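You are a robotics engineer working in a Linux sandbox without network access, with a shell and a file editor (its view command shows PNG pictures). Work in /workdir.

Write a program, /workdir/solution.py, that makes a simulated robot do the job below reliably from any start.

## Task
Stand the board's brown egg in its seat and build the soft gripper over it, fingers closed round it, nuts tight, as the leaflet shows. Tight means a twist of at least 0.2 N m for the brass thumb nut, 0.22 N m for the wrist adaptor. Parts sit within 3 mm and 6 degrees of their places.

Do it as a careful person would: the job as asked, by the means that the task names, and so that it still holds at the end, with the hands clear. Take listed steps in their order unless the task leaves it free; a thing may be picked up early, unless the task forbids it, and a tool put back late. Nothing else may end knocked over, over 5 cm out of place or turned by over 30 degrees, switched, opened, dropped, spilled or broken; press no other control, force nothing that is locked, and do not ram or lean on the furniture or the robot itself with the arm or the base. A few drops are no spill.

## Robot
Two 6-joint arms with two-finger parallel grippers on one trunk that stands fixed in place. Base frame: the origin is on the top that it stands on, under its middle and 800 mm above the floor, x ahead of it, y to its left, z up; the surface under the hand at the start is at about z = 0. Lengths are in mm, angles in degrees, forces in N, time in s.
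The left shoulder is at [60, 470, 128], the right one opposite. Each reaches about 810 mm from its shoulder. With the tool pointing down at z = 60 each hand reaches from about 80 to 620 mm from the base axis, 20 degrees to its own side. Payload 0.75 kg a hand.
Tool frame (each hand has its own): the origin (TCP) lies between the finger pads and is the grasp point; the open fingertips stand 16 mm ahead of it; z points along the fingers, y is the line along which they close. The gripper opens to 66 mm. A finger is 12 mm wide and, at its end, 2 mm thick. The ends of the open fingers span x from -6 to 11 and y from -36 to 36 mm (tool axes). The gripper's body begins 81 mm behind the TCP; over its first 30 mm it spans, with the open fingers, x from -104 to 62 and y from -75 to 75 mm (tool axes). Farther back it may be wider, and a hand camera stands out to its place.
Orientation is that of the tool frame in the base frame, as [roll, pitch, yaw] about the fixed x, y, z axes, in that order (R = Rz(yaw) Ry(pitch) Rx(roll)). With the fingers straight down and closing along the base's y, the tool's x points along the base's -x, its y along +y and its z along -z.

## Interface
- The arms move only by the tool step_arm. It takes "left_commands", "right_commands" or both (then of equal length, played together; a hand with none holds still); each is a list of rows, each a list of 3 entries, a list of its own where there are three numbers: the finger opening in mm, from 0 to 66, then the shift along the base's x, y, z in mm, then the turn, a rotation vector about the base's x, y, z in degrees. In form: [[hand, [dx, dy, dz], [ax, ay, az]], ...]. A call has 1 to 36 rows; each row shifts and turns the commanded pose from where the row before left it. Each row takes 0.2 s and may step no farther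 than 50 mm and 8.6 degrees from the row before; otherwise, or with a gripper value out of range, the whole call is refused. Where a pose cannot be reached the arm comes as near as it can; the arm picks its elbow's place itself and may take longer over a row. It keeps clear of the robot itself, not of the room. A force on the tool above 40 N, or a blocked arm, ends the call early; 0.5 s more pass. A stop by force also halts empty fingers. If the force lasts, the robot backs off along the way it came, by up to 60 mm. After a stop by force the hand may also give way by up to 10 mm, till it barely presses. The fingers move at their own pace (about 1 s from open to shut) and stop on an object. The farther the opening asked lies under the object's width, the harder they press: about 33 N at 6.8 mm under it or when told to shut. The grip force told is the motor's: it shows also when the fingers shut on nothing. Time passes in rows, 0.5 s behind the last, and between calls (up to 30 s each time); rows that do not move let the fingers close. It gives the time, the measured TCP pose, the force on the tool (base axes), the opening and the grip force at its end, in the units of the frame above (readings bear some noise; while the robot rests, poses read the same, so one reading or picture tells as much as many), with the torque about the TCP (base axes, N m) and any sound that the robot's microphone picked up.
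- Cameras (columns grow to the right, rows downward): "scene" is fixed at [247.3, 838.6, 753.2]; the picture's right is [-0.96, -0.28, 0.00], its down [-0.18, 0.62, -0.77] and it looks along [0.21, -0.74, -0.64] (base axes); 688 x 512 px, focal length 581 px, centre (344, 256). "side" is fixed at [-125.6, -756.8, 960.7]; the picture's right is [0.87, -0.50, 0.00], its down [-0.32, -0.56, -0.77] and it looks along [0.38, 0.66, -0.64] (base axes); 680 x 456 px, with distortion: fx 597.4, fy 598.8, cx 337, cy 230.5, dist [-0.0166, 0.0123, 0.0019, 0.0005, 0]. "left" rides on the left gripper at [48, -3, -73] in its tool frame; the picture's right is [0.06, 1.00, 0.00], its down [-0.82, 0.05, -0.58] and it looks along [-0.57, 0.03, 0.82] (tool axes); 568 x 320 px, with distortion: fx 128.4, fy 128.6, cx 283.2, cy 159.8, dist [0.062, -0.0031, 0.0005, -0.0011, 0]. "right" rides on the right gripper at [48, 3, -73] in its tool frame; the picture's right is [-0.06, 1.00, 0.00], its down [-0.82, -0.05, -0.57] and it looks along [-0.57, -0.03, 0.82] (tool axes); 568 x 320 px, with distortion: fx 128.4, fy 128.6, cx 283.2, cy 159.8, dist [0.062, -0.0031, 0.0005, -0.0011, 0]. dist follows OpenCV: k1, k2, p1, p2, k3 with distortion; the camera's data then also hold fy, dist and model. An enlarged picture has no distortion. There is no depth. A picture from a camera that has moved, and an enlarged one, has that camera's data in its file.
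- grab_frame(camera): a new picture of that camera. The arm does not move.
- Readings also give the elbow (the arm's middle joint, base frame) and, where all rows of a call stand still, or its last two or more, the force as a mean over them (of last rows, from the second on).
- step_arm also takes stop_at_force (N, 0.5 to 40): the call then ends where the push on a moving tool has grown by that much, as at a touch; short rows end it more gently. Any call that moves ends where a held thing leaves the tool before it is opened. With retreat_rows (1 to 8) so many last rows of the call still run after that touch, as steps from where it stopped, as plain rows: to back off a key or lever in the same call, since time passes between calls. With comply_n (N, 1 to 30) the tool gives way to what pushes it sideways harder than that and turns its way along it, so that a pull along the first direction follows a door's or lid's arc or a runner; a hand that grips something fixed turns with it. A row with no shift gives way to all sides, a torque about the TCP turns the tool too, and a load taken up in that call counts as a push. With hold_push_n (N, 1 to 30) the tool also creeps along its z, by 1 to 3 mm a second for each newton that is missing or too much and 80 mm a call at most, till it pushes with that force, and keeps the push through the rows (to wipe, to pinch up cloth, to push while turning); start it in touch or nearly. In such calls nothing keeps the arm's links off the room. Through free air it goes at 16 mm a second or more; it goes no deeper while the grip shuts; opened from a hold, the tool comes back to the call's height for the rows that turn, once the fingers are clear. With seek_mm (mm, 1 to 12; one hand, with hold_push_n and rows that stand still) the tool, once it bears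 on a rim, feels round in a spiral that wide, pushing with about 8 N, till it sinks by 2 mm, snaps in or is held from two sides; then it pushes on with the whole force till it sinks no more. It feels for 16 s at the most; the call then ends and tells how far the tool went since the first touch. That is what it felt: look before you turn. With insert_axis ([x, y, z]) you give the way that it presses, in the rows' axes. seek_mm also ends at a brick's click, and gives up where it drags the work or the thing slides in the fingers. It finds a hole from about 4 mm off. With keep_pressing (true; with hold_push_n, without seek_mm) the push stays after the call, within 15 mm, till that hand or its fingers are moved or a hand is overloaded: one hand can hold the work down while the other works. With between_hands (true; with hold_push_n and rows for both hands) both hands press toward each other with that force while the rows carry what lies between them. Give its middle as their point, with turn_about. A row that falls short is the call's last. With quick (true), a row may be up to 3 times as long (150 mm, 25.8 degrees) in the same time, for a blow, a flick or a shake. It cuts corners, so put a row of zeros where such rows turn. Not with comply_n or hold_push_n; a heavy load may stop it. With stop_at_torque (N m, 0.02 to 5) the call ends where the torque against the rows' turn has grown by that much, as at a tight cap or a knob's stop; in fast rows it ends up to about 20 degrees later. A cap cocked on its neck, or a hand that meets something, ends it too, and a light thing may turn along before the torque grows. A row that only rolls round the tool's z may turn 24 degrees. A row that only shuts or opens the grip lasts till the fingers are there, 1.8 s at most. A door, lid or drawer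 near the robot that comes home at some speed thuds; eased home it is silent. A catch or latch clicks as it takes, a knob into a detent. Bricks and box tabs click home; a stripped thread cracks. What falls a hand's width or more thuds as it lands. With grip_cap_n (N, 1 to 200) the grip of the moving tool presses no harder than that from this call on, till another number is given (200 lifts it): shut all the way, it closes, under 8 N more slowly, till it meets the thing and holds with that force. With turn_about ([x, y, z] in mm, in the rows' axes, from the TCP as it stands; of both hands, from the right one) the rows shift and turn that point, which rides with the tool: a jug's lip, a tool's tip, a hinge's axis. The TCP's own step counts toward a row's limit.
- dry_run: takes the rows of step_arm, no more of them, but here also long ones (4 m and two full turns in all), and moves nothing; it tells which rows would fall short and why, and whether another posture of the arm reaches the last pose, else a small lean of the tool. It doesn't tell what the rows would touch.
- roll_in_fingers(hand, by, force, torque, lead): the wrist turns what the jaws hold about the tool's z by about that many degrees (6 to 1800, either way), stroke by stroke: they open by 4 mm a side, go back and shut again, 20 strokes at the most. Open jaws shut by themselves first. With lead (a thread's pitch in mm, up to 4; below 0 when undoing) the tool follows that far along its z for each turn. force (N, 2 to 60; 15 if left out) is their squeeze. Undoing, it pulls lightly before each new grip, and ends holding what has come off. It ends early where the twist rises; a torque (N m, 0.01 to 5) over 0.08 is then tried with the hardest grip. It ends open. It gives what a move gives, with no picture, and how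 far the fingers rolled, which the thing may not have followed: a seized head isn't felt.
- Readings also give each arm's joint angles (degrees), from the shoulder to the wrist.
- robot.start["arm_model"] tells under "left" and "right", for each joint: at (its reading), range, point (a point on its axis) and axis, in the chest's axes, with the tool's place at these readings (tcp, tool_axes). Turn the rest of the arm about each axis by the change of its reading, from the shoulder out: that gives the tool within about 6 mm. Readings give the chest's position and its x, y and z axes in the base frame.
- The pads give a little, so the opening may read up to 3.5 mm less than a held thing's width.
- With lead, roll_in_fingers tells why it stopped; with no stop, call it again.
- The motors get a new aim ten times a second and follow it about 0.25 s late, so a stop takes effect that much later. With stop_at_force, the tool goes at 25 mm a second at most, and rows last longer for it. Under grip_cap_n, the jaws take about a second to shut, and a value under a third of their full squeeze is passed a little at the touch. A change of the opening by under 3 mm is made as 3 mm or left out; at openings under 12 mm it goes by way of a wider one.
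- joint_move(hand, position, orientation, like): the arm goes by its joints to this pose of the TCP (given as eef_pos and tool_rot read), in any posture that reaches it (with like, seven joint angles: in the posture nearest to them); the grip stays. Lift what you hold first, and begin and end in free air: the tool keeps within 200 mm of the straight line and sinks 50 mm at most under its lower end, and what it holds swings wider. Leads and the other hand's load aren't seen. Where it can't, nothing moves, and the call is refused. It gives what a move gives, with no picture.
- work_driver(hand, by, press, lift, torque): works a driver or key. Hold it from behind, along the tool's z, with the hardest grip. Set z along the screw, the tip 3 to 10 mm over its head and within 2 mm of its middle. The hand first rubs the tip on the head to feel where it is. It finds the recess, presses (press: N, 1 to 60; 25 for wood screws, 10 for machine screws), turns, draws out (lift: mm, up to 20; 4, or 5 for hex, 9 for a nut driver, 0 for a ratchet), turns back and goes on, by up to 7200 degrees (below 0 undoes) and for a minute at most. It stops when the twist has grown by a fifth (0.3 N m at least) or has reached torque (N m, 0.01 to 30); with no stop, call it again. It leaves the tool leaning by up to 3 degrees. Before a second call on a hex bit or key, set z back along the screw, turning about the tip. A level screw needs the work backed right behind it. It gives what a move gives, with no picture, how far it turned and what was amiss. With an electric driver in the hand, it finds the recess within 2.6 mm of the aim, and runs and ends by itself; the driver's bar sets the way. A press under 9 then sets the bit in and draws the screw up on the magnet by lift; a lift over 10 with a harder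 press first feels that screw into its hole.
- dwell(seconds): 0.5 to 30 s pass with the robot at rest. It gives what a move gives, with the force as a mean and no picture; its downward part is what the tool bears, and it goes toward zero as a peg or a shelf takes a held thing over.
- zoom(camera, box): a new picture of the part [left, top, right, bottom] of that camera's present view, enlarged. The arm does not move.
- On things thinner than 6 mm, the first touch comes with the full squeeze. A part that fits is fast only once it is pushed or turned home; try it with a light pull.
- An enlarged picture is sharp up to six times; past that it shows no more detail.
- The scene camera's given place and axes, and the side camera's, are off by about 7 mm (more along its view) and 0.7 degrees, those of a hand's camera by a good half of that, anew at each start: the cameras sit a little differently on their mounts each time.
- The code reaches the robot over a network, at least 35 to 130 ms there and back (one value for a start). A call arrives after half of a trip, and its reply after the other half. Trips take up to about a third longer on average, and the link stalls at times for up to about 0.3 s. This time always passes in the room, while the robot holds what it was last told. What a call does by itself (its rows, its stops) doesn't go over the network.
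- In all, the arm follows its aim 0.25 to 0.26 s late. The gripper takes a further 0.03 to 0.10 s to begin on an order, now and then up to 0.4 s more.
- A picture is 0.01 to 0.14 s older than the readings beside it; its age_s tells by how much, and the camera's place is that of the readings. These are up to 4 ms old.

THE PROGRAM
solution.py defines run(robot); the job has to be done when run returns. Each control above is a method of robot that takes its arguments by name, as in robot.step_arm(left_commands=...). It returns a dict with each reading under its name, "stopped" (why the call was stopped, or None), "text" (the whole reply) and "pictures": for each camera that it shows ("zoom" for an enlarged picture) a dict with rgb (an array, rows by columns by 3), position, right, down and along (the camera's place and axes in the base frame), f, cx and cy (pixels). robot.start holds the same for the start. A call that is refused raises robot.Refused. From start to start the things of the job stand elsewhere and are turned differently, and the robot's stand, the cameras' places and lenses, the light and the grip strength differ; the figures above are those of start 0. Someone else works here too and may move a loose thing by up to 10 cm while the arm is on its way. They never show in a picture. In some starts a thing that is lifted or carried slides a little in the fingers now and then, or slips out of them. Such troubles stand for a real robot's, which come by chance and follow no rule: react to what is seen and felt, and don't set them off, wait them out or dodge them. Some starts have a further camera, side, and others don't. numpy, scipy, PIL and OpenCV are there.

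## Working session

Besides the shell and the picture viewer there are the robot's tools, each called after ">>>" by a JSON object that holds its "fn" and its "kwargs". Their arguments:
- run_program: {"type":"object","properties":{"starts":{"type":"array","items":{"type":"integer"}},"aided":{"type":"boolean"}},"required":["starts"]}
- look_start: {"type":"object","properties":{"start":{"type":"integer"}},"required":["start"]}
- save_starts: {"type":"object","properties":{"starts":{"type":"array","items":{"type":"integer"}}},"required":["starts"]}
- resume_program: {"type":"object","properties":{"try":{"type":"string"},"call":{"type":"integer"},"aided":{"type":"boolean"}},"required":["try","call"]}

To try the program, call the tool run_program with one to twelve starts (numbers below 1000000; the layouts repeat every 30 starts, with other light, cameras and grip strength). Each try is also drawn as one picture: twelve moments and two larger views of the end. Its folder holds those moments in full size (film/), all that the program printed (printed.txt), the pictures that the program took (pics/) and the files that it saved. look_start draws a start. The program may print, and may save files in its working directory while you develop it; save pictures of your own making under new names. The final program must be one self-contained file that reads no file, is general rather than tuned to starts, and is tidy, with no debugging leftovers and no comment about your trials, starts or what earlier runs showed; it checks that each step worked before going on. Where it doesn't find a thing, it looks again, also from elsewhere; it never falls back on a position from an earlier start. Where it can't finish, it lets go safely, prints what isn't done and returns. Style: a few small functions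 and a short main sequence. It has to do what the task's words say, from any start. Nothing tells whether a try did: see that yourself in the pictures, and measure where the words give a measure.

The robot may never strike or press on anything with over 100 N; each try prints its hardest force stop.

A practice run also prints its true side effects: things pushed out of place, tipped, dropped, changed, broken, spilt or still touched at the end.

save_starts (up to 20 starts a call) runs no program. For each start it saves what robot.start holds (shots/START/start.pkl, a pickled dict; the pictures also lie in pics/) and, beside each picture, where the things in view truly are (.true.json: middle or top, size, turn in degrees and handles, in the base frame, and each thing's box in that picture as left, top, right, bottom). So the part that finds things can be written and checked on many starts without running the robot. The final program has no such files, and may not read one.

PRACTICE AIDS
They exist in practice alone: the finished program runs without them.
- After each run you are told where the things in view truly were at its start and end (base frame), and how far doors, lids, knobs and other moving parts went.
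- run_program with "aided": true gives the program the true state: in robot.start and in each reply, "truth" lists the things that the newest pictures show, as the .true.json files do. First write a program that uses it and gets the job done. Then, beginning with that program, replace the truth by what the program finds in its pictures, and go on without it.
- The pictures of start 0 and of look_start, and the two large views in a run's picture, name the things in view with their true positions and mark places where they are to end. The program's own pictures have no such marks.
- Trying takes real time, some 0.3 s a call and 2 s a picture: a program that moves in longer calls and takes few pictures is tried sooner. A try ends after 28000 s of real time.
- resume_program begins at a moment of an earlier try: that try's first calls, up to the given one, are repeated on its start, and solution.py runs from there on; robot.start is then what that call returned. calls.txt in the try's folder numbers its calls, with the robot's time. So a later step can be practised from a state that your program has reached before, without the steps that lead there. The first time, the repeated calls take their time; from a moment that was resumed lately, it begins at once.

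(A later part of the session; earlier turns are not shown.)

```bash
cd /workdir; awk '/FIT manifold/{f=1} f' runs/050_start133/log.txt | grep -vE "see .*(jaws|board|stand|palm)|EGG" | cut -c1-330 | sed -e 's/nut \[[^]]*\] y-\?[0-9]* t[0-9]*; //g' | head -60
```

```text
FIT manifold 1
    identify ['manifold'] 60 evidence 14.6 score 0.86 like 0.85 at [  27.8 -257.9    5.9] tilt 0
    identify ['manifold'] 2 evidence 14.6 score 0.86 like 0.85 at [  27.7 -257.9    6. ] tilt 0
   see 1501 right manifold True score 0.87 seen 294 sur 0 step [-0.4 -0.   0.6 -0.4 -0.2 -0.1] doubt [1.6 1.5 1.6 2.5 2.5 2.5]
confirm manifold calls 1495-1501 t 1761 cpu 3.0 [  27.4 -258.     6.4] tilt 0
easiest calls 1501-1501 t 1761 cpu 0.1 manifold [  27.4 -258.     6.4] tilt 0 left theta 30 tilt 30 rest None
   see 1506 left manifold True score 0.87 seen 259 sur 10 step [-1.  -0.6  0.   0.1 -0.3  0.1] doubt [0.8 0.3 0.9 0.3 0.3 0.3]
   see 1511 left manifold True score 0.88 seen 208 sur 15 step [-0.3  0.5 -1.4  0.2  0.1 -0. ] doubt [0.4 0.2 0.5 0.3 0.2 0.2]
    pinch 1513-1517 [ 1.2 -0.2 -0.2  1.3  0.1  0.6] w 20.9 q [ 60.9  47.5  55.9 -26.   68.2  70.7]
pick manifold calls 1501-1517 t 1784 cpu 0.7 back 50 width 20.9 off [ 1.   0.4 -0.9  1.4 -0.1 -0.2]
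   see 1521 left manifold True score 0.81 seen 284 sur 2 step [ 0.7 -0.1  0.1 -0.2 -0.1 -0.4] doubt [1.2 1.2 2.7 2.  4.  2. ]
draw_out calls 1517-1521 t 1787 cpu 0.4 
   see 1524 left manifold True score 0.79 seen 283 sur 2 step [-0.  -0.2 -0.1  0.5  0.2  0.4] doubt [0.2 0.1 0.2 0.3 0.3 0.2]
   see 1527 left manifold True score 0.81 seen 283 sur 0 step [ 0.  -0.  -0.1  0.2  0.1  0.1] doubt [0.1 0.1 0.2 0.3 0.3 0.2]
bring calls 1521-1529 t 1795 cpu 0.9 
   see 1530 left manifold True score 0.81 seen 283 sur 0 step [ 0. -0. -0. -0.  0.  0.] doubt [0.1 0.1 0.2 0.3 0.2 0.2]
   see 1531 scene manifold True score 0.81 seen 230 sur 5 step [ 0.2  0.  -0.4 -0.5 -0.1 -0.1] doubt [0.4 0.3 0.5 0.3 0.3 0.2]
   see 1532 side manifold True score 0.77 seen 228 sur 0 step [ 0.  -0.1  0.1  0.  -0.   0. ] doubt [0.3 0.2 0.3 0.2 0.2 0.2]
   see 1538 left manifold True score 0.81 seen 283 sur 0 step [-0.1 -0.   0.1  0.1  0.1  0. ] doubt [0.1 0.1 0.2 0.2 0.2 0.1]
   see 1539 scene manifold True score 0.82 seen 228 sur 6 step [ 0.2  0.1  0.  -0.5 -0.4  0. ] doubt [0.3 0.2 0.3 0.3 0.2 0.2]
   see 1540 side manifold True score 0.77 seen 224 sur 4 step [-0.1  0.1  0.1  0.1  0.1  0.2] doubt [0.3 0.2 0.2 0.2 0.2 0.2]
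   see 1544 left manifold True score 0.81 seen 283 sur 1 step [-0.  -0.   0.   0.3  0.1  0.1] doubt [0.1 0.1 0.2 0.2 0.2 0.1]
   see 1545 scene manifold True score 0.81 seen 231 sur 3 step [ 0.1 -0.  -0.2 -0.4 -0.2 -0.1] doubt [0.3 0.2 0.3 0.3 0.2 0.2]
   see 1546 side manifold True score 0.78 seen 226 sur 1 step [-0.  -0.   0.1  0.1  0.1  0.1] doubt [0.3 0.1 0.2 0.2 0.2 0.2]
    align 1529-1548 [ 0.1 -0.1  1.1 -0.9  0.6 -0.3] doubt [0.2 0.1 0.1 0.2 0.2 0.1]
    enter True 1.0,0.4,1.4|-0  0.1,0.1,-1.5|0  -0.4,-0.2,-1.9|0  -0.2,-0.4,-3.7|-0  0.2,0.1,-3.7|0  -0.0,-0.1,-5.1|-0  -0.1,-0.2,-7.1|-0
    press 1556 4 {} went [ -0.   -0.4 -11.8] err [ 0.5 -0.2  9.2 -0.4 -0.6 -0.4] F [ 3.9 -1.4  6.6] mean [4.65, -2.46, 4.23] w 20.9 t 1.8 
    press 1557 4 {} went [-0.2  0.3 -1.9] err [ 0.1 -0.3  7.3 -0.3 -0.6 -0.4] F [ 2.6 -2.2  5.2] mean [3.2, -1.43, 5.96] w 20.9 t 1.8 
    press 1558 4 {} went [ 0.  -0.4 -1.1] err [ 0.6 -0.4  6.1 -0.2 -0.8 -0.4] F [ 3.4 -1.8  6.5] mean [3.11, -1.59, 6.42] w 20.9 t 1.8 
    press 1559 4 {} went [ 0.3  0.2 -0.8] err [ 0.6 -0.1  5.2 -0.2 -0.9 -0.3] F [ 3.8 -2.1  6.9] mean [3.8, -1.93, 7.12] w 20.9 t 1.8 
    press 1560 4 {} went [-0.  -0.  -0.5] err [ 0.6 -0.1  4.7 -0.2 -1.  -0.4] F [ 2.6 -1.7  6.7] mean [3.29, -1.79, 6.6] w 20.9 t 1.8 
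    press 1561 4 {} went [-0.3 -0.2 -0.2] err [ 0.7 -0.5  4.5 -0.1 -1.  -0.4] F [ 3.4 -1.   7.5] mean [3.24, -1.68, 7.04] w 20.9 t 1.8 
    press 1562 8 {} went [ 0.1 -0.4 -1.3] err [ 1.2 -0.4  2.9  0.1 -1.5 -0.6] F [ 1.8 -1.   9.4] mean [2.77, -1.48, 9.13] w 20.9 t 1.8 
    press 1563 8 {} went [-0.  -0.   0.1] err [ 1.3 -0.4  2.8  0.1 -1.8 -0.5] F [0.3 0.2 9.1] mean [1.41, -0.67, 10.28] w 20.9 t 1.8 
    press 1564 1 {} went [-0.5  0.4  0.1] err [ 0.6 -0.6  3.   0.  -1.6 -0.7] F [0.  0.  4.5] mean [0.39, -0.31, 4.95] w 20.9 t 3.1 
   see 1565 left manifold True score 0.81 seen 279 sur 1 step [ 0.  -0.  -0.2  0.4 -0.3  0.1] doubt [0.1 0.1 0.2 0.2 0.2 0.1]
    holds 1565 True short 2.7 misfit 2.9 mm 2.0 deg
insert calls 1529-1565 t 1828 cpu 2.3 
release palm calls 1565-1571 t 1834 cpu 0.0 
   see 1575 left manifold True score 0.84 seen 303 sur 15 step [-0.7 -0.1  2.8 -7.3  4.5 -0.3] doubt [1.5 1.5 1.6 2.5 2.5 2.5]
   see 1580 left manifold True score 0.82 seen 242 sur 2 step [-0.1 -0.3  0.4 -0.4  0.3 -0. ] doubt [0.3 0.3 0.7 0.4 0.3 0.3]
    press 1583 3 {} went [ 0.  -0.1 -4.2] err  F [ 3.6 -2.3  7.9] mean [4.95, -3.62, 4.77] w 32.9 t 1.8 
    press 1584 3 {} went [ 0.1 -0.1 -0.2] err  F [ 3.2 -3.6  8.1] mean [3.92, -3.12, 7.27] w 32.9 t 1.8 
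    press 1585 14 {} went [-0.6  0.1 -1.2] err  F [ 1.2 -1.2 15.8] mean [2.26, -1.68, 13.19] w 32.9 t 1.8 
    press 1586 14 {} went [ 0.1 -0.1 -1.3] err  F [ 1.1 -1.6 17.6] mean [1.21, -0.7, 17.21] w 32.9 t 1.7 
    press 1587 14 {} went [ 0.2 -0.1 -0.5] err  F [ 0.1  0.3 18.7] mean [1.07, -0.64, 17.65] w 32.9 t 1.8 
    press 1588 14 {} went [ 0.2 -0.2 -0.2] err  F [ 1.1 -1.2 17.9] mean [1.04, -0.13, 18.03] w 32.9 t 1.8 
    press 1589 1 {} went [-0.6  0.5  2.3] err  F [-1.1  0.9  5.4] mean [-0.77, 0.33, 7.08] w 32.9 t 3.1 
    press 1590 1 {} went [-0.1  0.2 -0. ] err  F [0.3 0.9 7.2] mean [-1.38, 0.39, 5.64] w 32.9 t 3.0 
    press 1591 1 {} went [-0.1  0.2  0.1] err  F [-1.   0.4  3.9] mean [-0.75, 0.24, 5.24] w 32.9 t 3.2 
tamp manifold calls 1571-1597 t 1872 cpu 1.3 
   see 1599 left manifold True score 0.84 seen 252 sur 0 step [-0.2 -0.1  0.4 -0.8  0.1 -0.1] doubt [1.6 1.6 1.7 3.  3.  3. ]
   see 1602 left manifold True score 0.86 seen 278 sur 22 step [ 0.2  0.4 -0.9  1.9 -1.   0.3] doubt [0.2 0.2 0.8 0.5 0.4 0.3]
   see 1605 left manifold True score 0.86 seen 290 sur 4 step [-0.  -0.1 -0.2  0.4  0.3  0. ] doubt [0.2 0.1 0.5 0.3 0.3 0.2]
   see 1608 left manifold True score 0.85 seen 292 sur 3 step [-0.   0.   0.   0.2  0.3  0.1] doubt [0.1 0.1 0.4 0.2 0.2 0.2]
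    misfit 5.2 mm 7.6 deg [-0.9 -0.2  5.2 -6.3  4.3 -0.2] doubt [0.1 0.1 0.3 0.3 0.2 0.1] stand [-1.  -0.6 -0. ] board [361.5 243.4  -0.2]
    TRUTH inspect seat [-3, 0, 49] y-35 t0; egg [-2, 2, 83] y40 t12; palm [10, 1, 203] y-91 t0; finger [-39, 1, 146] y180 t0; ring [-43, 1, 203] y-98 t0; finger [16, 32, 146] y59 t0; finger [16, -34, 146] y-61 t0; ring [17, -37, 203] y-117 t0; manifold [1, -8, 219] y29 t7; nu
inspect manifold calls 1597-1608 SETBACK the manifold does not sit right
PRINT 1608 Once more: the manifold does not sit right.
    at persist > attempt > inspect > inspect > inspect
```

```bash
cd /workdir; awk '/PRINT 1608/{f=1} f' runs/050_start133/log.txt | grep -E "misfit|TRUTH|PRINT|press.* (1[4-9]|2[0-9]) \{" | cut -c1-420 | sed -e 's/nut \[[^]]*\] y-\?[0-9]* t[0-9]*; //g; s/seat.*palm/palm/' | cut -c1-260 | head -30; grep -B1 "inspect ring" runs/050_start133/log.txt | grep -o "ring \[[^;]*" | tr '\n' ' '; cd dev; python3 pic.py '050_start133:1546,1565,1575,1599,1602,1605' 3 0.8
```

```text
PRINT 1608 Once more: the manifold does not sit right.
    TRUTH setback palm [10, 1, 203] y-91 t0; finger [-39, 1, 146] y180 t0; ring [-43, 1, 203] y-98 t0; finger [16, 32, 146] y59 t0; finger [16, -34, 146] y-61 t0; ring [17, -37, 203] y-117 t0; manifold [1, -8, 219] y29 t7; nut [-38, -60, 190] y-45 t0
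    holds 1618 True short 4.9 misfit 4.9 mm 6.8 deg
    press 1633 18 {} went [-0.4 -0.3 -1.5] err  F [ 1.1  0.3 20.8] mean [1.22, -0.68, 16.88] w 32.9 t 1.8 
    press 1634 18 {} went [ 0.3 -0.  -0.9] err  F [ 2.2 -0.4 22.6] mean [1.42, -0.42, 21.83] w 32.9 t 1.8 
    press 1635 18 {} went [ 0.2 -0.1 -0.1] err  F [ 1.2 -1.1 22.9] mean [1.12, -0.49, 22.36] w 32.9 t 1.8 
    misfit 5.2 mm 7.2 deg [-0.6 -0.3  5.2 -6.2  3.7 -0.4] doubt [0.1 0.1 0.3 0.2 0.3 0.1] stand [-1.3 -1.1 -0. ] board [360.9 243.5  -0.2]
    TRUTH inspect palm [11, 2, 203] y-91 t0; finger [-39, 2, 146] y180 t0; ring [-42, 2, 204] y-99 t1; finger [17, 33, 146] y59 t0; finger [17, -33, 146] y-61 t0; ring [18, -36, 203] y-117 t0; manifold [2, -7, 219] y29 t7; nut [-37, -59, 190] y-45 t0
PRINT 1654 Once more: the manifold does not sit right.
    TRUTH setback palm [11, 2, 203] y-91 t0; finger [-39, 2, 146] y180 t0; ring [-42, 2, 204] y-99 t1; finger [17, 33, 146] y59 t0; finger [17, -33, 146] y-61 t0; ring [18, -36, 203] y-117 t0; manifold [2, -7, 219] y29 t7; nut [-37, -59, 190] y-45 t0
    holds 1664 True short 5.4 misfit 5.4 mm 6.8 deg
    press 1678 22 {} went [ 0.4  0.2 -1.8] err  F [-3.4  2.8 25.2] mean [-1.74, 1.73, 19.24] w 32.9 t 1.8 
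    press 1679 22 {} went [ 0.5 -0.2 -1.3] err  F [-3.6  3.3 24.5] mean [-3.17, 2.77, 25.72] w 32.6 t 1.8 
    press 1680 22 {} went [ 0.5 -0.2 -0.3] err  F [-3.8  2.4 28.8] mean [-3.05, 2.4, 26.43] w 32.6 t 1.8 
    misfit 3.9 mm 7.0 deg [-0.6 -0.5  3.9 -6.6  2.3  0.1] doubt [0.1 0.1 0.3 0.2 0.3 0.1] stand [-0.8 -0.9 -0.1] board [360.7 244.4  -0. ]
    TRUTH inspect palm [11, 0, 203] y-91 t0; finger [-38, 0, 146] y179 t0; ring [-42, 0, 203] y-99 t0; finger [17, 31, 146] y59 t0; ring [19, 34, 203] y-175 t0; finger [17, -35, 146] y-61 t0; ring [19, -38, 203] y-117 t0; manifold [3, -8, 219] y29 t7; nut [-37
PRINT 1700 Once more: the manifold does not sit right.
    TRUTH setback palm [11, 0, 203] y-91 t0; finger [-38, 0, 146] y179 t0; ring [-42, 0, 203] y-99 t0; finger [17, 31, 146] y59 t0; ring [19, 34, 203] y-175 t0; finger [17, -35, 146] y-61 t0; ring [19, -38, 203] y-117 t0; manifold [3, -8, 219] y29 t7; nut [-37
    holds 1709 True short 5.1 misfit 5.1 mm 7.2 deg
    press 1724 26 {} went [-0.5 -0.1 -1.2] err  F [ 0.1  1.6 29.8] mean [1.21, -0.61, 21.66] w 32.9 t 1.8 
    press 1725 26 {} went [ 0.7 -0.3 -0.7] err  F [-1.   0.5 32.2] mean [-0.65, 0.9, 30.41] w 32.9 t 1.8 
    press 1726 26 {} went [ 0.2 -0.1 -0.2] err  F [-1.   1.9 31.3] mean [-0.12, 0.83, 30.93] w 32.6 t 1.8 
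    misfit 4.4 mm 6.8 deg [-0.5 -0.4  4.4 -6.5  2.  -0.5] doubt [0.1 0.1 0.4 0.3 0.3 0.1] stand [-0.8 -0.8 -0.1] board [361.4 243.9  -0.1]
    TRUTH inspect palm [10, 0, 203] y-91 t0; finger [-39, 1, 146] y179 t0; ring [-43, 0, 204] y-100 t2; finger [16, 32, 146] y60 t0; ring [18, 34, 203] y-175 t0; finger [16, -35, 146] y-61 t0; ring [18, -38, 203] y-117 t0; manifold [2, -8, 219] y29 t7; nut [-3
PRINT 1746 Once more: the manifold does not sit right.
    TRUTH setback palm [10, 0, 203] y-91 t0; finger [-39, 1, 146] y179 t0; ring [-43, 0, 204] y-100 t2; finger [16, 32, 146] y60 t0; ring [18, 34, 203] y-175 t0; finger [16, -35, 146] y-61 t0; ring [18, -38, 203] y-117 t0; manifold [2, -8, 219] y29 t7; nut [-3
    TRUTH end palm [10, 0, 203] y-91 t0; finger [-39, 1, 146] y179 t0; ring [-43, 0, 204] y-100 t2; finger [16, 32, 146] y60 t0; ring [18, 34, 203] y-175 t0; finger [16, -35, 146] y-61 t0; ring [18, -38, 203] y-117 t0; manifold [2, -8, 219] y29 t7; nut [-38, -
    TRUTH end palm [10, 0, 203] y-91 t0; finger [-39, 1, 146] y179 t0; ring [-43, 0, 204] y-100 t2; finger [16, 32, 146] y60 t0; ring [18, 34, 203] y-175 t0; finger [16, -35, 146] y-61 t0; ring [18, -38, 203] y-117 t0; manifold [2, -8, 219] y29 t7; nut [-38, -
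ring [-41, 1, 203] y-97 t0 ring [-55, -16, 203] y-97 t0 ring [5, 18, 203] y-173 t0 ring [-56, -16, 203] y-97 t0 ring [4, 18, 203] y-173 t0 ring [4, -54, 203] y-117 t0 
```

View /workdir/pics/m.png

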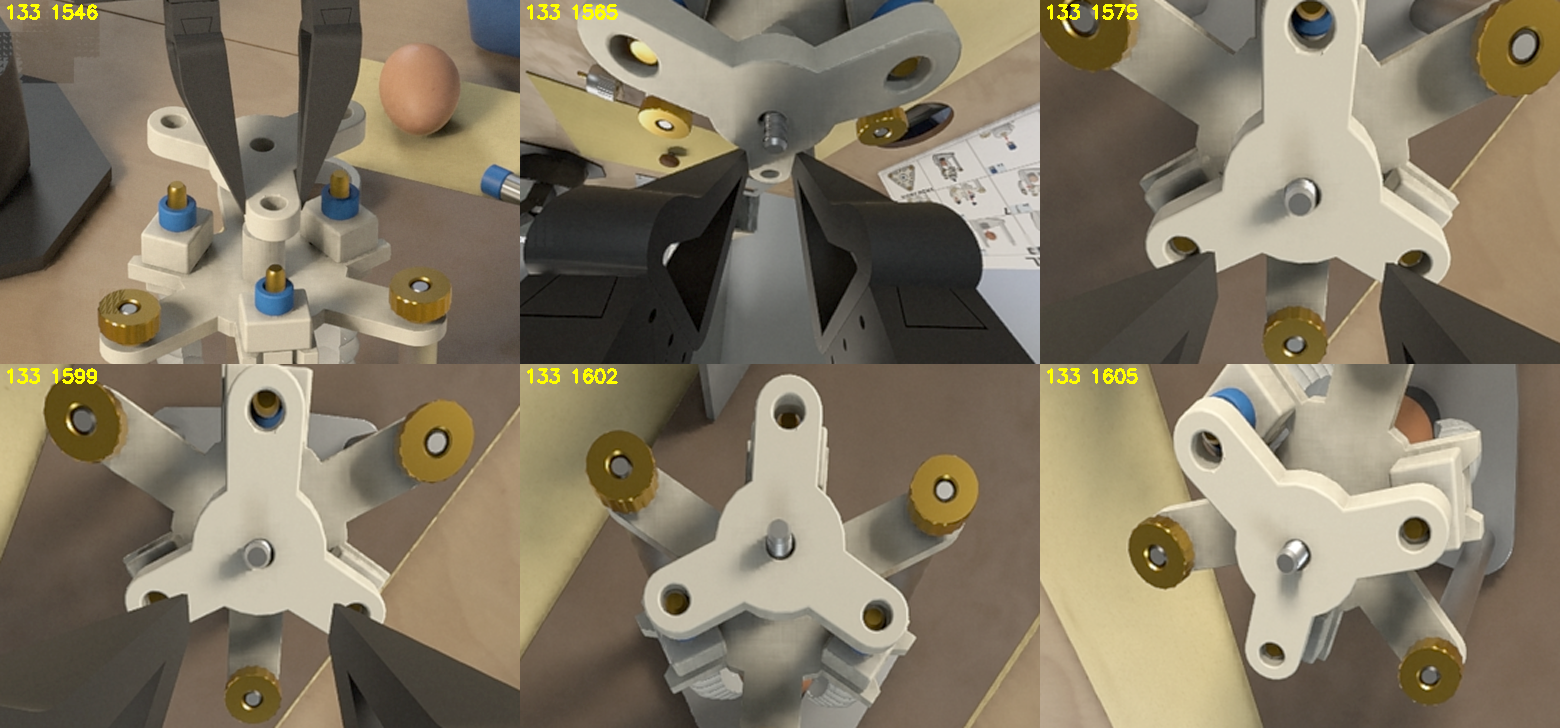

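```bash
cd /workdir; for f in runs/04[78]*/log.txt runs/050*/log.txt; do awk -v n=$(basename $(dirname $f)) '/^pick finger/{w=$12} /    misfit/{m=$0} /^inspect finger/{sub(/doubt.*/,"",m); sub(/.*deg /,"",m); printf "%s w%s %s %s\n", n, w, m, ($5=="SETBACK"?"X":"")}' $f; done | cut -c5-80 | awk '{printf "%-58s", $0; if (NR%3==0) print ""}'
```

```text
start101 w14.0 [-0.5  0.3  1.  -0.1  0.6 -0. ]            start103 w18.1 [-0.   0.9 -0.9  0.4 -0.1  0.3]            start103 w18.1 [-0.   0.5 -0.6  0.7 -0.8 -0.6]            
start103 w14.0 [ 0.6  0.1 -0.9 -0.1 -0.3 -0.1]            start112 w17.7 [-0.4  0.1  0.6 -0.3 -0.2  0.4]            start112 w17.7 [-0.3 -0.3 -1.2  0.7  0.3  0.1]            
start112 w13.6 [ 0.6  0.3  0.2  0.9 -0.2 -0. ]            start115 w13.8 [ 1.5  1.1  0.1  1.1 -1.2  0.8]            start115 w17.8 [-1.   1.  -1.   1.   0.8  1.1]            
start115 w13.8 [-0.1 -0.6 -1.  -0.9 -1.  -0. ]            start119 w13.9 [-0.3  0.9 -0.5  1.   0.4 -0.1]            start119 w4.0 [ 2.3  0.5 -1.2 -0.   0.7 -0.3]  X          
start119 w17.7 [ 0.1 -0.2 -0.8 -0.2 -1.9  3. ]            start119 w13.9 [ 0.1  0.1  0.5  0.3 -0.1  0.3]            start92 w17.8 [-0.6  0.3 -2.1 -0.6 -0.6 -2.5]  X          
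start92 w17.8 [ 0.3  1.1 -0.6  1.2 -1.5 -0. ]             start95 w17.8 [-0.2  0.7 -0.7  0.7 -0.5 -0.1]             start95 w17.8 [-0.1 -0.8 -0.5 -0.7  0.4  0.1]             
start97 w14.1 [-0.2  0.3 -1.7  0.3  0.7 -1.4]             start97 w14.1 [-0.   0.7 -0.8 -1.  -1.  -0.1]             start97 w13.8 [ 0.3 -0.1 -0.4 -0.1 -1.6  0.5]             
start99 w13.8 [ 0.3  1.4  0.   1.6 -1.1 -0.2]             start99 w4.2 [-0.6 -0.3 -1.1 -0.1  2.2 -1. ]              start99 w13.8 [ 0.1 -0.6 -1.  -0.4 -0.8  0.9]             
start133 w17.8 [-0.2  1.  -0.8  0.7 -0.2  0.4]            start133 w13.9 [-0.3 -0.3 -1.1 -0.1 -2.5  0.1]            start133 w13.9 [ 0.7 -0.1 -0.8 -0.2 -1.  -1.2]            
start136 w13.9 [ 0.6  0.2 -0.7 -0.  -0.9  0.9]            start136 w18.1 [-3.6 -0.9  3.1  0.5  0.5  2.2]  X         start136 w18.1 [ 0.3  0.7 -0.9  0.  -1.1 -0.4]            
start136 w13.9 [ 0.   0.2  1.   2.2 -0.9 -0.2]            start138 w14.0 [ 0.2  0.3 -1.1  2.   0.  -0.1]            start138 w4.0 [ 0.  0. -0. -0. -0. -0.]  X                
start138 w3.6 [ 0.1  0.  -0.   0.   0.   0. ]  X          start139 w14.0 [-0.8 -0.1  0.4 -1.4  1.2  0.7]            start139 w18.2 [-0.4  0.7  0.8  3.1 -2.3  0.5]            
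start140 w13.9 [ 0.7  0.4 -0.3  0.2  0.1 -0.6]            start140 w17.8 [-0.8  0.4 -1.1  0.1  0.7 -0.5]            start140 w13.9 [ 2.1 -0.8 -0.2 -1.6 -1.2 -0.4]  X         
start140 w13.9 [-0.  -0.1 -1.  -1.4 -0.6 -0.8]            start141 w13.7 [ 0.1  0.8  0.6 -0.2 -0.3 -0.2]            start141 w17.9 [-0.9  0.2 -1.1  0.9  1.1  1. ]            
start141 w13.7 [-0.3 -0.6 -0.3 -0.  -0.3  0.2]            start142 w13.7 [-0.2  1.  -0.4  1.4 -0.7  0.6]            start142 w17.8 [-1.3  0.9 -0.9  0.7  1.2 -0.4]            
start142 w13.7 [-0.1 -0.3 -0.8 -0.4 -0.7 -0. ]            start144 w14.0 [-0.5  0.6 -1.8 -0.2  0.   0.7]            start144 w4.1 [ 1.  -0.   0.4 -2.4  0.2 -2.5]             
start144 w14.0 [-0.3 -0.7 -0.8 -0.2 -0.1  0.2]            start147 w13.9 [-0.5 -0.2  1.  -0.9  0.1  0.2]            
```

```bash
cd /workdir; grep -vE "see .*(jaws)|EGG" runs/050_start146/log.txt | grep -B22 -A30 -m1 "PRINT" | cut -c1-260
```

```text
   see 410 right stand True score 0.74 seen 84 sur 2 step [-0.4 -0.3 -0.1 -0.1  0.1  0. ] doubt [0.4 0.3 0.3 0.1 0.1 0.1]
   see 410 right nut True score 0.84 seen 119 sur 1 step [ 0.1 -0.   0.  -0.2 -0.1  0. ] doubt [0.2 0.4 0.6 0.5 0.5 0.1]
    wind 417 t 469 [0.3,-0.1,5.1 F12,13,4 T-0.11/-0.09 w24.8] -> [-0.9,-0.9,4.3 F11,11,5 T-0.04/0.07 w24.8] tilt 0.2 stand [ 1.4 -1.3  1.4] h 165.1 
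    wind 418 t 471 [-0.9,-0.9,4.3 F11,11,5 T-0.04/0.07 w24.8] -> [-1.1,-0.7,4.2 F-6,-11,-0 T-0.02/0.12 w24.8] tilt 0.4 stand [ 1.4 -1.3  1.4] h 165.1 
   see 421 right palm True score 0.77 seen 315 sur 1 step [ 0.1 -0.5  0.2  0.1 -0.1  0.1] doubt [0.8 0.8 0.8 0.2 0.2 0.3]
   see 421 right stand True score 0.73 seen 77 sur 0 step [-0.1 -0.1 -0.1 -0.   0.  -0. ] doubt [0.4 0.3 0.3 0.1 0.1 0.2]
   see 421 right nut True score 0.85 seen 118 sur 1 step [ 0.  -0.1 -0.2 -0.2 -0.2 -0. ] doubt [0.2 0.4 0.6 0.5 0.5 0.1]
    wind 423 t 478 [0.6,1.3,8.2 F-9,-8,0 T-0.02/-0.04 w24.3] -> [2.4,2.8,7.3 F10,11,4 T0.03/0.14 w24.3] tilt 0.5 stand [ 1.3 -1.5  1.4] h 164.7 
    wind 424 t 481 [2.4,2.8,7.3 F10,11,4 T0.03/0.14 w24.3] -> [2.9,-0.8,7.1 F-5,-9,-3 T-0.03/0.12 w24.3] tilt 0.3 stand [ 1.3 -1.5  1.4] h 164.7 
   see 427 right palm True score 0.75 seen 321 sur 38 step [ 2.5 -2.7 -0.3 -0.  -0.2  1.3] doubt [0.8 0.8 0.8 0.2 0.2 0.3]
   see 427 right stand True score 0.73 seen 79 sur 1 step [-0.2 -0.1  0.1 -0.   0.1  0.1] doubt [0.4 0.3 0.3 0.1 0.1 0.2]
   see 427 right nut True score 0.84 seen 121 sur 2 step [ 0.3 -0.   0.3 -0.1  0.   0. ] doubt [0.2 0.4 0.6 0.5 0.5 0.1]
    wind 432 t 490 [1.3,1.4,4.2 F11,11,4 T-0.04/-0.02 w24.8] -> [-0.1,0.3,3.4 F9,10,5 T0.03/0.14 w24.8] tilt 0.6 stand [ 2.1 -2.2  2.4] h 164.4 
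    wind 433 t 493 [-0.1,0.3,3.4 F9,10,5 T0.03/0.14 w24.8] -> [0.1,0.2,3.3 F-2,-3,-0 T0.05/0.12 w24.8] tilt 0.3 stand [ 2.1 -2.2  2.4] h 164.4 
   see 436 right palm True score 0.77 seen 314 sur 6 step [ 1.3 -1.3  0.   0.  -0.1  0.2] doubt [0.8 0.8 0.7 0.2 0.2 0.3]
   see 436 right stand True score 0.73 seen 87 sur 0 step [-0. -0.  0. -0.  0.  0.] doubt [0.4 0.3 0.3 0.1 0.1 0.2]
   see 436 right nut True score 0.84 seen 117 sur 0 step [-0.   0.  -0.1  0.2  0.2  0. ] doubt [0.2 0.4 0.6 0.5 0.5 0.1]
    wind 439 t 501 [3.2,1.2,8.1 F-6,-6,-0 T0.05/0.02 w24.3] -> [5.7,-1.4,6.3 F13,13,3 T-0.01/0.10 w24.3] tilt 0.6 stand [ 2.5 -2.6  2.5] h 164.0 
    wind 440 t 503 [5.7,-1.4,6.3 F13,13,3 T-0.01/0.10 w24.3] -> [3.1,-6.6,7.4 F-6,-12,-8 T0.02/0.16 w24.3] tilt 1.0 stand [ 2.5 -2.6  2.5] h 164.0 
   see 443 right palm True score 0.38 seen 301 sur 19 / score 0.72 seen 312 sur 13 step [ 8.1 -6.   0.7  0.1 -0.2 -1. ] doubt [0.8 0.8 0.7 0.2 0.2 0.3]
   see 443 right stand True score 0.79 seen 58 sur 0 step [ 0.   0.   0.   0.  -0.  -0.1] doubt [0.7 0.6 0.4 0.2 0.2 0.4]
screw nut calls 341-443 SETBACK the stand has moved
PRINT 443 Once more: the stand has moved.
    at persist > attempt > screw > regrip
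    TRUTH setback seat [-16, -16, 49] y-131 t0; egg [-16, -16, 83] y-131 t5; palm [-3, -16, 203] y-88 t0; nut [54, -14, 194] y106 t0; stand [389, -56, 110] y-89 t0
   see 444 scene board True score 0.84 seen 453 sur 17 step [-5.9  1.8  0.1  0.  -0.  -0.2] doubt [1.6 1.6 0.4 0.1 0.1 0.4]
   see 445 side board True score 0.82 seen 305 sur 4 step [-0.2 -0.4 -0.2  0.  -0.  -0.1] doubt [0.3 0.4 0.6 0.1 0.1 0.1]
   see 446 scene palm True score 0.81 seen 279 sur 1 step [ 0.  -0.5  0.1 -0.   0.   0.1] doubt [0.6 0.6 0.5 0.2 0.2 0.2]
   see 446 scene stand True score 0.83 seen 295 sur 3 step [ 0.  -0.3  0.  -0.2 -0.  -0.3] doubt [0.5 0.5 0.3 0.1 0.1 0.4]
   see 447 side palm True score 0.78 seen 148 sur 1 step [-0.2 -0.1 -0.2  0.   0.   0. ] doubt [0.3 0.3 0.6 0.2 0.1 0.1]
   see 447 side stand True score 0.75 seen 86 sur 1 step [ 0.2  0.1  0.1  0.  -0.1 -0. ] doubt [0.3 0.4 0.6 0.1 0.1 0.1]
recover calls 443-451 t 511 cpu 0.3 
   see 453 right board True score 0.79 seen 76 sur 37 step [-6.7 -2.5 -4.5 -0.5  0.9  0.1] doubt [1.2 1.2 1.  0.2 0.2 0.1]
   see 453 right palm True score 0.74 seen 321 sur 85 / score 0.77 seen 323 sur 14 step [-1.1 -5.1 -2.3 -0.2  0.7  0.1] doubt [0.3 0.6 0.6 0.2 0.1 0.2]
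   see 453 right stand True score 0.75 seen 63 sur 3 step [ 0.1  0.6 -0.2 -0.1  0.1 -0.2] doubt [0.6 0.6 0.5 0.2 0.2 0.5]
   see 456 right board True score 0.79 seen 144 sur 4 step [ 1.4  0.7 -1.   0.   0.   0.1] doubt [1.6 1.8 1.  0.2 0.1 0.4]
   see 456 right palm True score 0.81 seen 237 sur 53 / score 0.81 seen 240 sur 6 step [ 1.4  4.3  1.2  0.1 -0.4 -0.1] doubt [0.3 0.7 0.5 0.3 0.3 0.2]
   see 456 right stand True score 0.75 seen 54 sur 0 step [-0.1  0.1  0.1 -0.  -0.   0. ] doubt [0.7 0.7 0.4 0.2 0.2 0.5]
    identify ['nut'] 2 evidence 2.9 score 0.50 like 0.65 at [ 84.9  -4.1 173.7] tilt 177
confirm nut calls 451-457 SETBACK the nut is not where it was seen
PRINT 457 Once more: the nut is not where it was seen.
    at persist > attempt > choose > confirm > confirm
    TRUTH setback seat [-16, -16, 49] y-131 t0; egg [-16, -16, 83] y-131 t5; palm [-3, -16, 203] y-88 t0; nut [54, -14, 194] y106 t0; stand [389, -56, 110] y-89 t0
   see 458 scene board True score 0.84 seen 469 sur 2 step [-1.4 -0.4  0.1  0.  -0.  -0.1] doubt [1.4 1.6 0.4 0.1 0.1 0.3]
   see 459 side board True score 0.82 seen 293 sur 2 step [ 0.1 -0.2 -0.1 -0.  -0.   0. ] doubt [0.3 0.4 0.6 0.1 0.1 0.1]
   see 460 scene palm True score 0.80 seen 436 sur 1 step [-0.1  0.2  0.1 -0.1 -0.2  0. ] doubt [0.4 0.4 0.5 0.3 0.3 0.2]
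   see 460 scene stand True score 0.82 seen 330 sur 3 step [-0.1 -0.8  0.1 -0.1  0.   0. ] doubt [0.5 0.5 0.4 0.2 0.1 0.3]
   see 461 side palm True score 0.80 seen 228 sur 1 step [ 0.   0.1  0.1 -0.1  0.1 -0. ] doubt [0.2 0.3 0.5 0.2 0.2 0.1]
   see 461 side stand True score 0.68 seen 265 sur 0 step [ 0.1  0.1  0.1  0.  -0.1  0. ] doubt [0.3 0.4 0.5 0.1 0.1 0.1]
recover calls 457-461 t 519 cpu 0.3 
easiest calls 461-461 t 519 cpu 0.7 nut [-12.8 260.7   6.6] tilt 2 left theta 50 tilt 48 rest None
   see 463 right board True score 0.87 seen 109 sur 2 step [ 0.3 -0.1  0.   0.   0.  -0.2] doubt [0.9 0.9 0.9 0.2 0.2 0.1]
   see 467 left board True score 0.83 seen 175 sur 3 step [ 0.1 -0.6  0.3 -0.   0.1  0.2] doubt [1.4 0.8 1.2 0.2 0.2 0.2]
```

```bash
cd /workdir; for s in 136 140 141 142 144; do echo "== $s"; awk '/inspect coupling.*cpu/{f=1} f' runs/050_start$s/log.txt | awk '/EGG/{e=e " " $7; next} /MEASURE/{printf " [%s ] M %s@%s true %s\n", e, $4,$6,$8; e=""} /cage/{printf "   cage %s %s from %s lean %s", $2,$3,$5,$7} /settled/{printf " [%s ] S", e; e=""} /TIP|DONE|PRINT/{print substr($0,1,50)}' | cut -c1-170; done
```

```text
== 136
 [ ] M 9.9@131 true 12
   cage left 31 from 164 lean 95 [ 11 9 8 5 3 4 ] S [ 5 6 7 ] M 5.7@133 true 7
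   cage left 31 from 164 lean 95 [ 6 5 3 4 ] S [ 5 6 ] M 5.3@137 true 6
   cage left 28 from 164 lean 90 [ 4 1 ] S [ 2 3 4 ] M 3.4@159 true 4
JOB DONE t 2496
TIP toward 46
   cage left 34 from 164 lean 95 [ 3 4 5 ] S [ 6 ] M 4.6@138 true 6
   cage left 28 from 164 lean 90 [ 4 3 ] S [ 2 4 ] M 3.8@146 true 4
== 140
 [ ] M 14.6@-143 true 14
   cage right 28 from -178 lean 65 [ 12 10 9 10 ] S [ 9 ] M 9.5@-147 true 9
   cage right 28 from -178 lean 65 [ 7 5 ] S [ 4 6 8 ] M 8.1@-148 true 8
   cage right 28 from -178 lean 65 [ 7 5 3 4 ] S [ 7 ] M 7.6@-148 true 7
   cage right 28 from -178 lean 65 [ 3 2 ] SPRINT 2458 Once more: the egg still leans.
 [ 5 7 ] M 6.4@-154 true 7
   cage right 28 from -178 lean 65 [ 6 5 4 5 6 7 6 ] S [ 7 ] M 7.2@-142 true 7
   cage left 28 from -178 lean 70 [ 6 3 2 ] SPRINT 2641 Once more: the left arm has no free way
PRINT 2689 Once more: the left arm has no free way
 [ 5 6 ] M 7.1@-140 true 6
   cage right 28 from -178 lean 70 [ 5 4 5 ] S [ 6 ] M 5.6@-145 true 6
   cage left 28 from -178 lean 65 [ 5 4 ] S
== 141
 [ ] M 4.7@164 true 5
   cage right 31 from 178 lean 95 [ 4 10 9 ] S [ 8 7 ] M 5.9@54 true 7
   cage left 28 from 58 lean 95 [ 5 4 3 ] S [ 4 8 ] M 7.7@65 true 8
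   cage left 28 from 58 lean 95 [ 7 5 4 ] S [ 3 6 8 9 ] M 8.2@68 true 9
   cage left 28 from 58 lean 95 [ 7 5 4 3 2 ] SPRINT 1980 Once more: the egg still leans.
 [ 3 7 8 ] M 6.8@59 true 8
   cage left 28 from 58 lean 90 [ 7 5 ] S [ 4 7 ] M 6.8@55 true 7
   cage left 28 from 58 lean 95 [ 5 3 2 3 ] S [ 6 7 ] M 6.7@56 true 7
   cage left 28 from 58 lean 90 [ 4 3 ] S [ 2 6 8 ] M 6.9@59 true 8
   cage left 28 from 58 lean 90 [ 7 3 1 2 ] SPRINT 2182 Once more: the egg still leans.
 [ 5 7 ] M 7.0@54 true 7
   cage left 28 from 58 lean 90 [ 6 4 3 2 ] S [ 1 5 6 ] M 5.4@47 true 6
   cage left 28 from 58 lean 90 [ 5 4 2 1 ] S [ 2 1 4 6 ] M 5.5@45 true 6
   cage left 28 from 58 lean 85 [ 3 1 ] S [ 6 ] M 5.8@49 true 6
   cage left 28 from 58 lean 90 [ 5 3 2 ] SPRINT 2386 Once more: the egg still leans.
 [ 5 ] M 5.3@38 true 5
   cage left 28 from 58 lean 90 [ 6 2 ] S [ 5 ] M 5.2@36 true 5
JOB DONE t 2806
== 142
 [ ] M 6.1@175 true 6
   cage right 31 from 178 lean 90 [ 5 3 ] S [ 4 5 ] M 3.9@161 true 5
JOB DONE t 2503
TIP toward 8
   cage right 31 from 177 lean 90 [ 4 2 4 3 ] S [ 2 1 2 ] M 1.8@144 true 2
== 144
 [ ] M 12.5@-178 true 12
   cage left 31 from -178 lean 65 [ 11 10 ] S [ 8 9 ] M 9.0@-176 true 9
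   cage left 31 from -178 lean 65 [ 8 9 ] S [ ] M 9.1@177 true 9
   cage left 31 from -178 lean 65 [ 8 6 7 ] S [ 8 9 ] M 8.9@175 true 9
   cage left 28 from -178 lean 70 [ 8 7 6 5 4 3 ] SPRINT 2370 Once more: the egg still leans.
 [ 0 ] M 0.4@69 true 0
JOB DONE t 2771
```

```bash
cd /workdir; for f in runs/047*/log.txt runs/050*/log.txt; do awk -v n=$(basename $(dirname $f)) 'BEGIN{printf "%s:", n} /^   EGG/{t=$7} /^FIT/{ if (t!="" && ($3==1 || $2=="nut")) printf " %s%s=%s", substr($2,1,3), ($2=="nut"?$3:""), t} /^MEASURE/{if(!d) printf " END=%s", $8; d=1} END{print ""}' $f; done | grep "=" ; awk '/^   EGG/{printf "%s:%s ", $4, $7} /^FIT/{printf "\n%s ", $2} /^(screw|insert|slide|tamp) /{printf "<%s> ", $1} /MEASURE/{exit}' runs/050_start140/log.txt | cut -c1-200 | tail -16
```

```text
050_start133: pal=2 nut1=2 nut2=5 nut3=12 fin=13 rin=13 man=12
050_start136: pal=3 nut1=4 nut2=12 nut3=14 fin=14 rin=12 man=12 ada=12 cou=12 END=12
050_start137: pal=1 nut1=3 nut2=14 nut3=15 fin=15
050_start138: pal=0 nut1=0 nut2=2 nut3=4 fin=5
050_start139: pal=3 nut1=3 nut2=11 nut3=13 fin=13
050_start140: pal=2 nut1=2 nut2=8 nut3=11 fin=13 rin=14 man=14 ada=14 cou=14 END=14
050_start141: pal=1 nut1=2 nut2=6 nut3=6 fin=6 rin=6 man=6 ada=6 cou=6 END=5
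050_start142: pal=2 nut1=3 nut2=5 nut3=6 fin=6 rin=6 man=6 ada=6 cou=6 END=6
050_start143: pal=2 nut1=2 nut2=5
050_start144: pal=6 nut1=7 nut2=12 nut3=12 fin=12 rin=12 man=12 ada=12 cou=12 END=12
050_start146: pal=5 nut1=5
050_start147: pal=2 nut1=3 nut2=11 nut3=12 fin=12

seat <insert> 
egg 195:8 202:7 204:6 205:5 208:3 209:2 215:4 216:5 216:4 222:3 278:108 285:1 298:0 300:1 303:2 305:1 319:2 
palm <insert> 
nut 452:3 <insert> 536:4 586:5 631:6 661:7 710:8 <screw> 
nut 803:9 <insert> 850:10 984:11 <screw> 
nut <insert> 1168:12 1261:13 <screw> 
finger <slide> 
finger 1467:14 1468:15 1476:13 <slide> 
finger 1588:14 <slide> <slide> 
ring <insert> 
ring <insert> 
ring 1952:13 1954:14 <insert> 
manifold <insert> <tamp> 
adaptor <insert> <screw> 
coupling 2419:15 2423:14 <insert> <insert> 
```

```bash
cd /workdir; cat dev/config_049.py | cut -c1-220; for f in runs/049*/log.txt; do echo -n "$(basename $(dirname $f)): "; awk '/EGG/{e=$7; next} /MEASURE/{printf " M%s", $8} /cage/{printf " (%s/%s", $3,$7} /settled/{printf " S%s)", e} /TIP/{printf " TIP"}' $f | cut -c1-230; echo; done; cat dev/eggfin.py | head -30
```

```text
LIMIT = 800
def peek(tag):
    c = _G['CELL']
    for camera in c.fixed:
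        c.snap(camera, move(c.stand.world(), 60 * Z), 60); th = c.robot.last.get('truth') or []
        th = th.get('things', []) if isinstance(th, dict) else th
        if any(t.get('name') == 'test egg' for t in th): break
    log('   peek', tag, c.robot.n, 't %.0f' % c.robot.time, 'true', _G.get('_TILT'))
def measure(c, egg, tag, limit=0):
    t = c.robot.time; leans(c, egg, limit); z = egg.local[:3, 2]
    log('MEASURE', tag, 'est %.1f dir %.0f' % (angle(z, Z), np.degrees(np.arctan2(z[1], z[0]))), 'true', _G.get('_TILT'), 'doubt', np.sqrt(np.diag(c.belief.doubt(egg, c.stand)).clip(0)), 'pivot', move(egg.local, EGG_PIVO
    return angle(z, Z)
_nestle = nestle
def nestle(c, arm, site):
    _nestle(c, arm, site)
    if START % 2: arm.press(-Z, 10); arm.ease(-Z)
_upright = upright
def build(c):
    global upright
    rng = np.random.default_rng(START)
    fit(c, 'seat', c.stand, along(Z, [25, 12]), insert)
    egg = fit(c, 'egg', c.stand, along(Z, [38, 31.7]), nestle)
    def tip():
        global upright
        d = move(about(Z, rng.uniform(0, 360)), X); keep = egg.local.copy()
        T = _upright(egg); tilted = pivot(move(T, EGG_PIVOT), swing(Z, Z + .14 * d)) @ T
        egg.local = inv(c.stand.world()) @ pivot(move(T, EGG_PIVOT), swing(Z, Z - .05 * d)) @ T
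        calls = []
        def upright(e):
            calls.append(1); return _upright(e) if len(calls) == 1 else pose(at=3 * d) @ _upright(e)
        log('TIP toward %.0f' % np.degrees(np.arctan2(d[1], d[0])))
        try: nudge(c, egg)
        finally: upright = _upright
        egg.local = inv(c.stand.world()) @ tilted
    measure(c, egg, 'placed'); tip(); measure(c, egg, 'tipped')
    arm = c.arms[0]; arm.set_jaws(0, 10)
    tops = c.stand.world() @ pose(at=(*POSTS[1], 184)) @ pinches([0 * Z], [0, 15, -15], 0, range(0, 360, 30))[0][0]
    top = tops[leeway(arm.joints(tops)).argmax()]
    c.go(arm, arm.joints(backed(top, 30))); c.bearings(c.snap(arm.camera)); arm.glide(pose(), arm.world(), top, 8); peek('above')
    arm.press(-Z, 2); log('   z', (inv(c.stand.world()) @ arm.world() @ pose(at=PINCH))[:3, 3]); peek('touch')
    for k in range(3): c.robot.dwell(seconds=15); peek('resting on post')
    arm.glide(pose(), arm.world(), backed(top, 40), 8)
    for k in range(7):
        try:
            if measure(c, egg, 'round %d' % k) < 2.5: tip(); measure(c, egg, 'tipped')
            t = c.robot.time; nudge(c, egg); log('NUDGED took %.0f' % (c.robot.time - t))
        except Setback as e: log('SETBACK', e); recover(c)
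    measure(c, egg, 'end')
_approach = approach
def approach(cell, part, arm, grip, fast=False, opening=None):
    if opening:
        z = (part.world() @ grip)[:3, 2]; log('   cage', arm.name, opening, 'from %.0f lean %.0f' % (np.degrees(np.arctan2(-z[1], -z[0])), angle(z, -Z)), 'x', (part.world() @ grip)[2, 0].round())
    return _approach(cell, part, arm, grip, fast, opening)
_settle = Arm.settle
def _s(s, held, goal, tol, tries=10):
    r = _settle(s, held, goal, tol, tries)
    if tries == 6 and s.load is None: log('   settled', s.robot.n, s.error(held, goal), 'w %.1f' % s.width, 'true', _G.get('_TILT'))
    return r
Arm.settle = _s
049_start0:  M1 TIP (28/85 S3) M1 Mtrue TIP (35/60 S2) M2 (32/85 S2) Mtrue TIP (28/60 S4) M3 (35/85 S2) Mtrue TIP (28/60 S3) M3 (35/85 S2) Mtrue TIP (32/85 S7) M7 (35/85 S5) Mtrue (35/80 S3)

049_start1:  M3 TIP (32/85 S5) M4 Mtrue (32/85 S5) Mtrue (32/85 S5) Mtrue (32/85 S4) Mtrue (32/85 S5) Mtrue (32/85 S4) Mtrue (28/80 S4) Mtrue (32/85 S4) M4

049_start13:  M3 TIP (32/55 S4) M6 Mtrue (32/55 S6) Mtrue (35/60 S6) Mtrue TIP (32/75 S5) M1 (35/60 S1) Mtrue TIP (32/55 S4) M2 (35/60 S2) Mtrue TIP (35/75 S1) M4 (35/60 S4) Mtrue TIP (28/75 S9) M9 (35/70

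049_start2:  M4 TIP (35/60 S5) M7 Mtrue (28/60 S2) Mtrue (28/60 S1) Mtrue TIP (35/60 S5) M5 (28/60 S4) Mtrue (28/60 S4) Mtrue (28/60 S3) Mtrue (28/60 S4) Mtrue (28/60 S4) M5

049_start3:  M2 TIP (28/55 S4) M3 Mtrue (28/55 S5) Mtrue TIP (35/55 S10) M12 (32/85 S8) Mtrue (35/85 S8) Mtrue (32/55 S7) Mtrue (32/55 S6) Mtrue (28/55 S5) Mtrue (32/55 S4) M3

049_start8:  M2 TIP (35/55 S4) M6 Mtrue (35/85 S6) Mtrue (28/85 S6) Mtrue (35/85 S5) Mtrue (32/55 S7) Mtrue (32/55 S7) Mtrue (32/55 S7) Mtrue (35/85 S6) M6

from planall import *
import sol
def final(st, upto=99):
    c = setup(st); n=[0]
    def fit(cell, name, base, way, *a, **k):
        parts = [p for p in c.parts if p.kind.name == name and not p.placed]
        n[0]+=1
        if n[0]>upto: return base
        if name=='egg': parts=[e for e in parts if norm((inv(c.board.world())@e.world())[:2,3]-SPARE_EGG)>35]
        if not parts: return base
        p = parts[0]; p.parent, p.local, p.placed = base, way[-1], True
        return p
    sol.fit = fit; sol.right_egg = lambda *a: None; sol.build(c); return c
if __name__=='__main__':
  for st in map(int, sys.argv[2:]):
    c = final(st, int(sys.argv[1])); egg=[p for p in c.parts if p.kind.name=='egg' and p.placed][0]
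    out=[]
    for arm in c.arms:
        best=[]
        for h in (28,34,40):
          for depth in (0,3):
            P=[(y,l) for y in range(0,360,5) for l in list(range(-90,-29,5))+list(range(30,91,5))]
            G=np.array([about(Z,y)@pose((0,180-l,0),h*Z)@pose(at=depth*Z-PINCH) for y,l in P])
            q=arm.joints(egg.world()@G); ok=leeway(q)>1
            room=np.full(len(G),-99.); room[ok]=c.clearance(arm,48,[egg])(q[ok])
            k=room.argmax(); best.append((round(room[k],1),h,depth,P[k], int((room>1).sum())))
        out.append(max(best))
    print(st, c.board.local[:2,3], out, flush=True)
```

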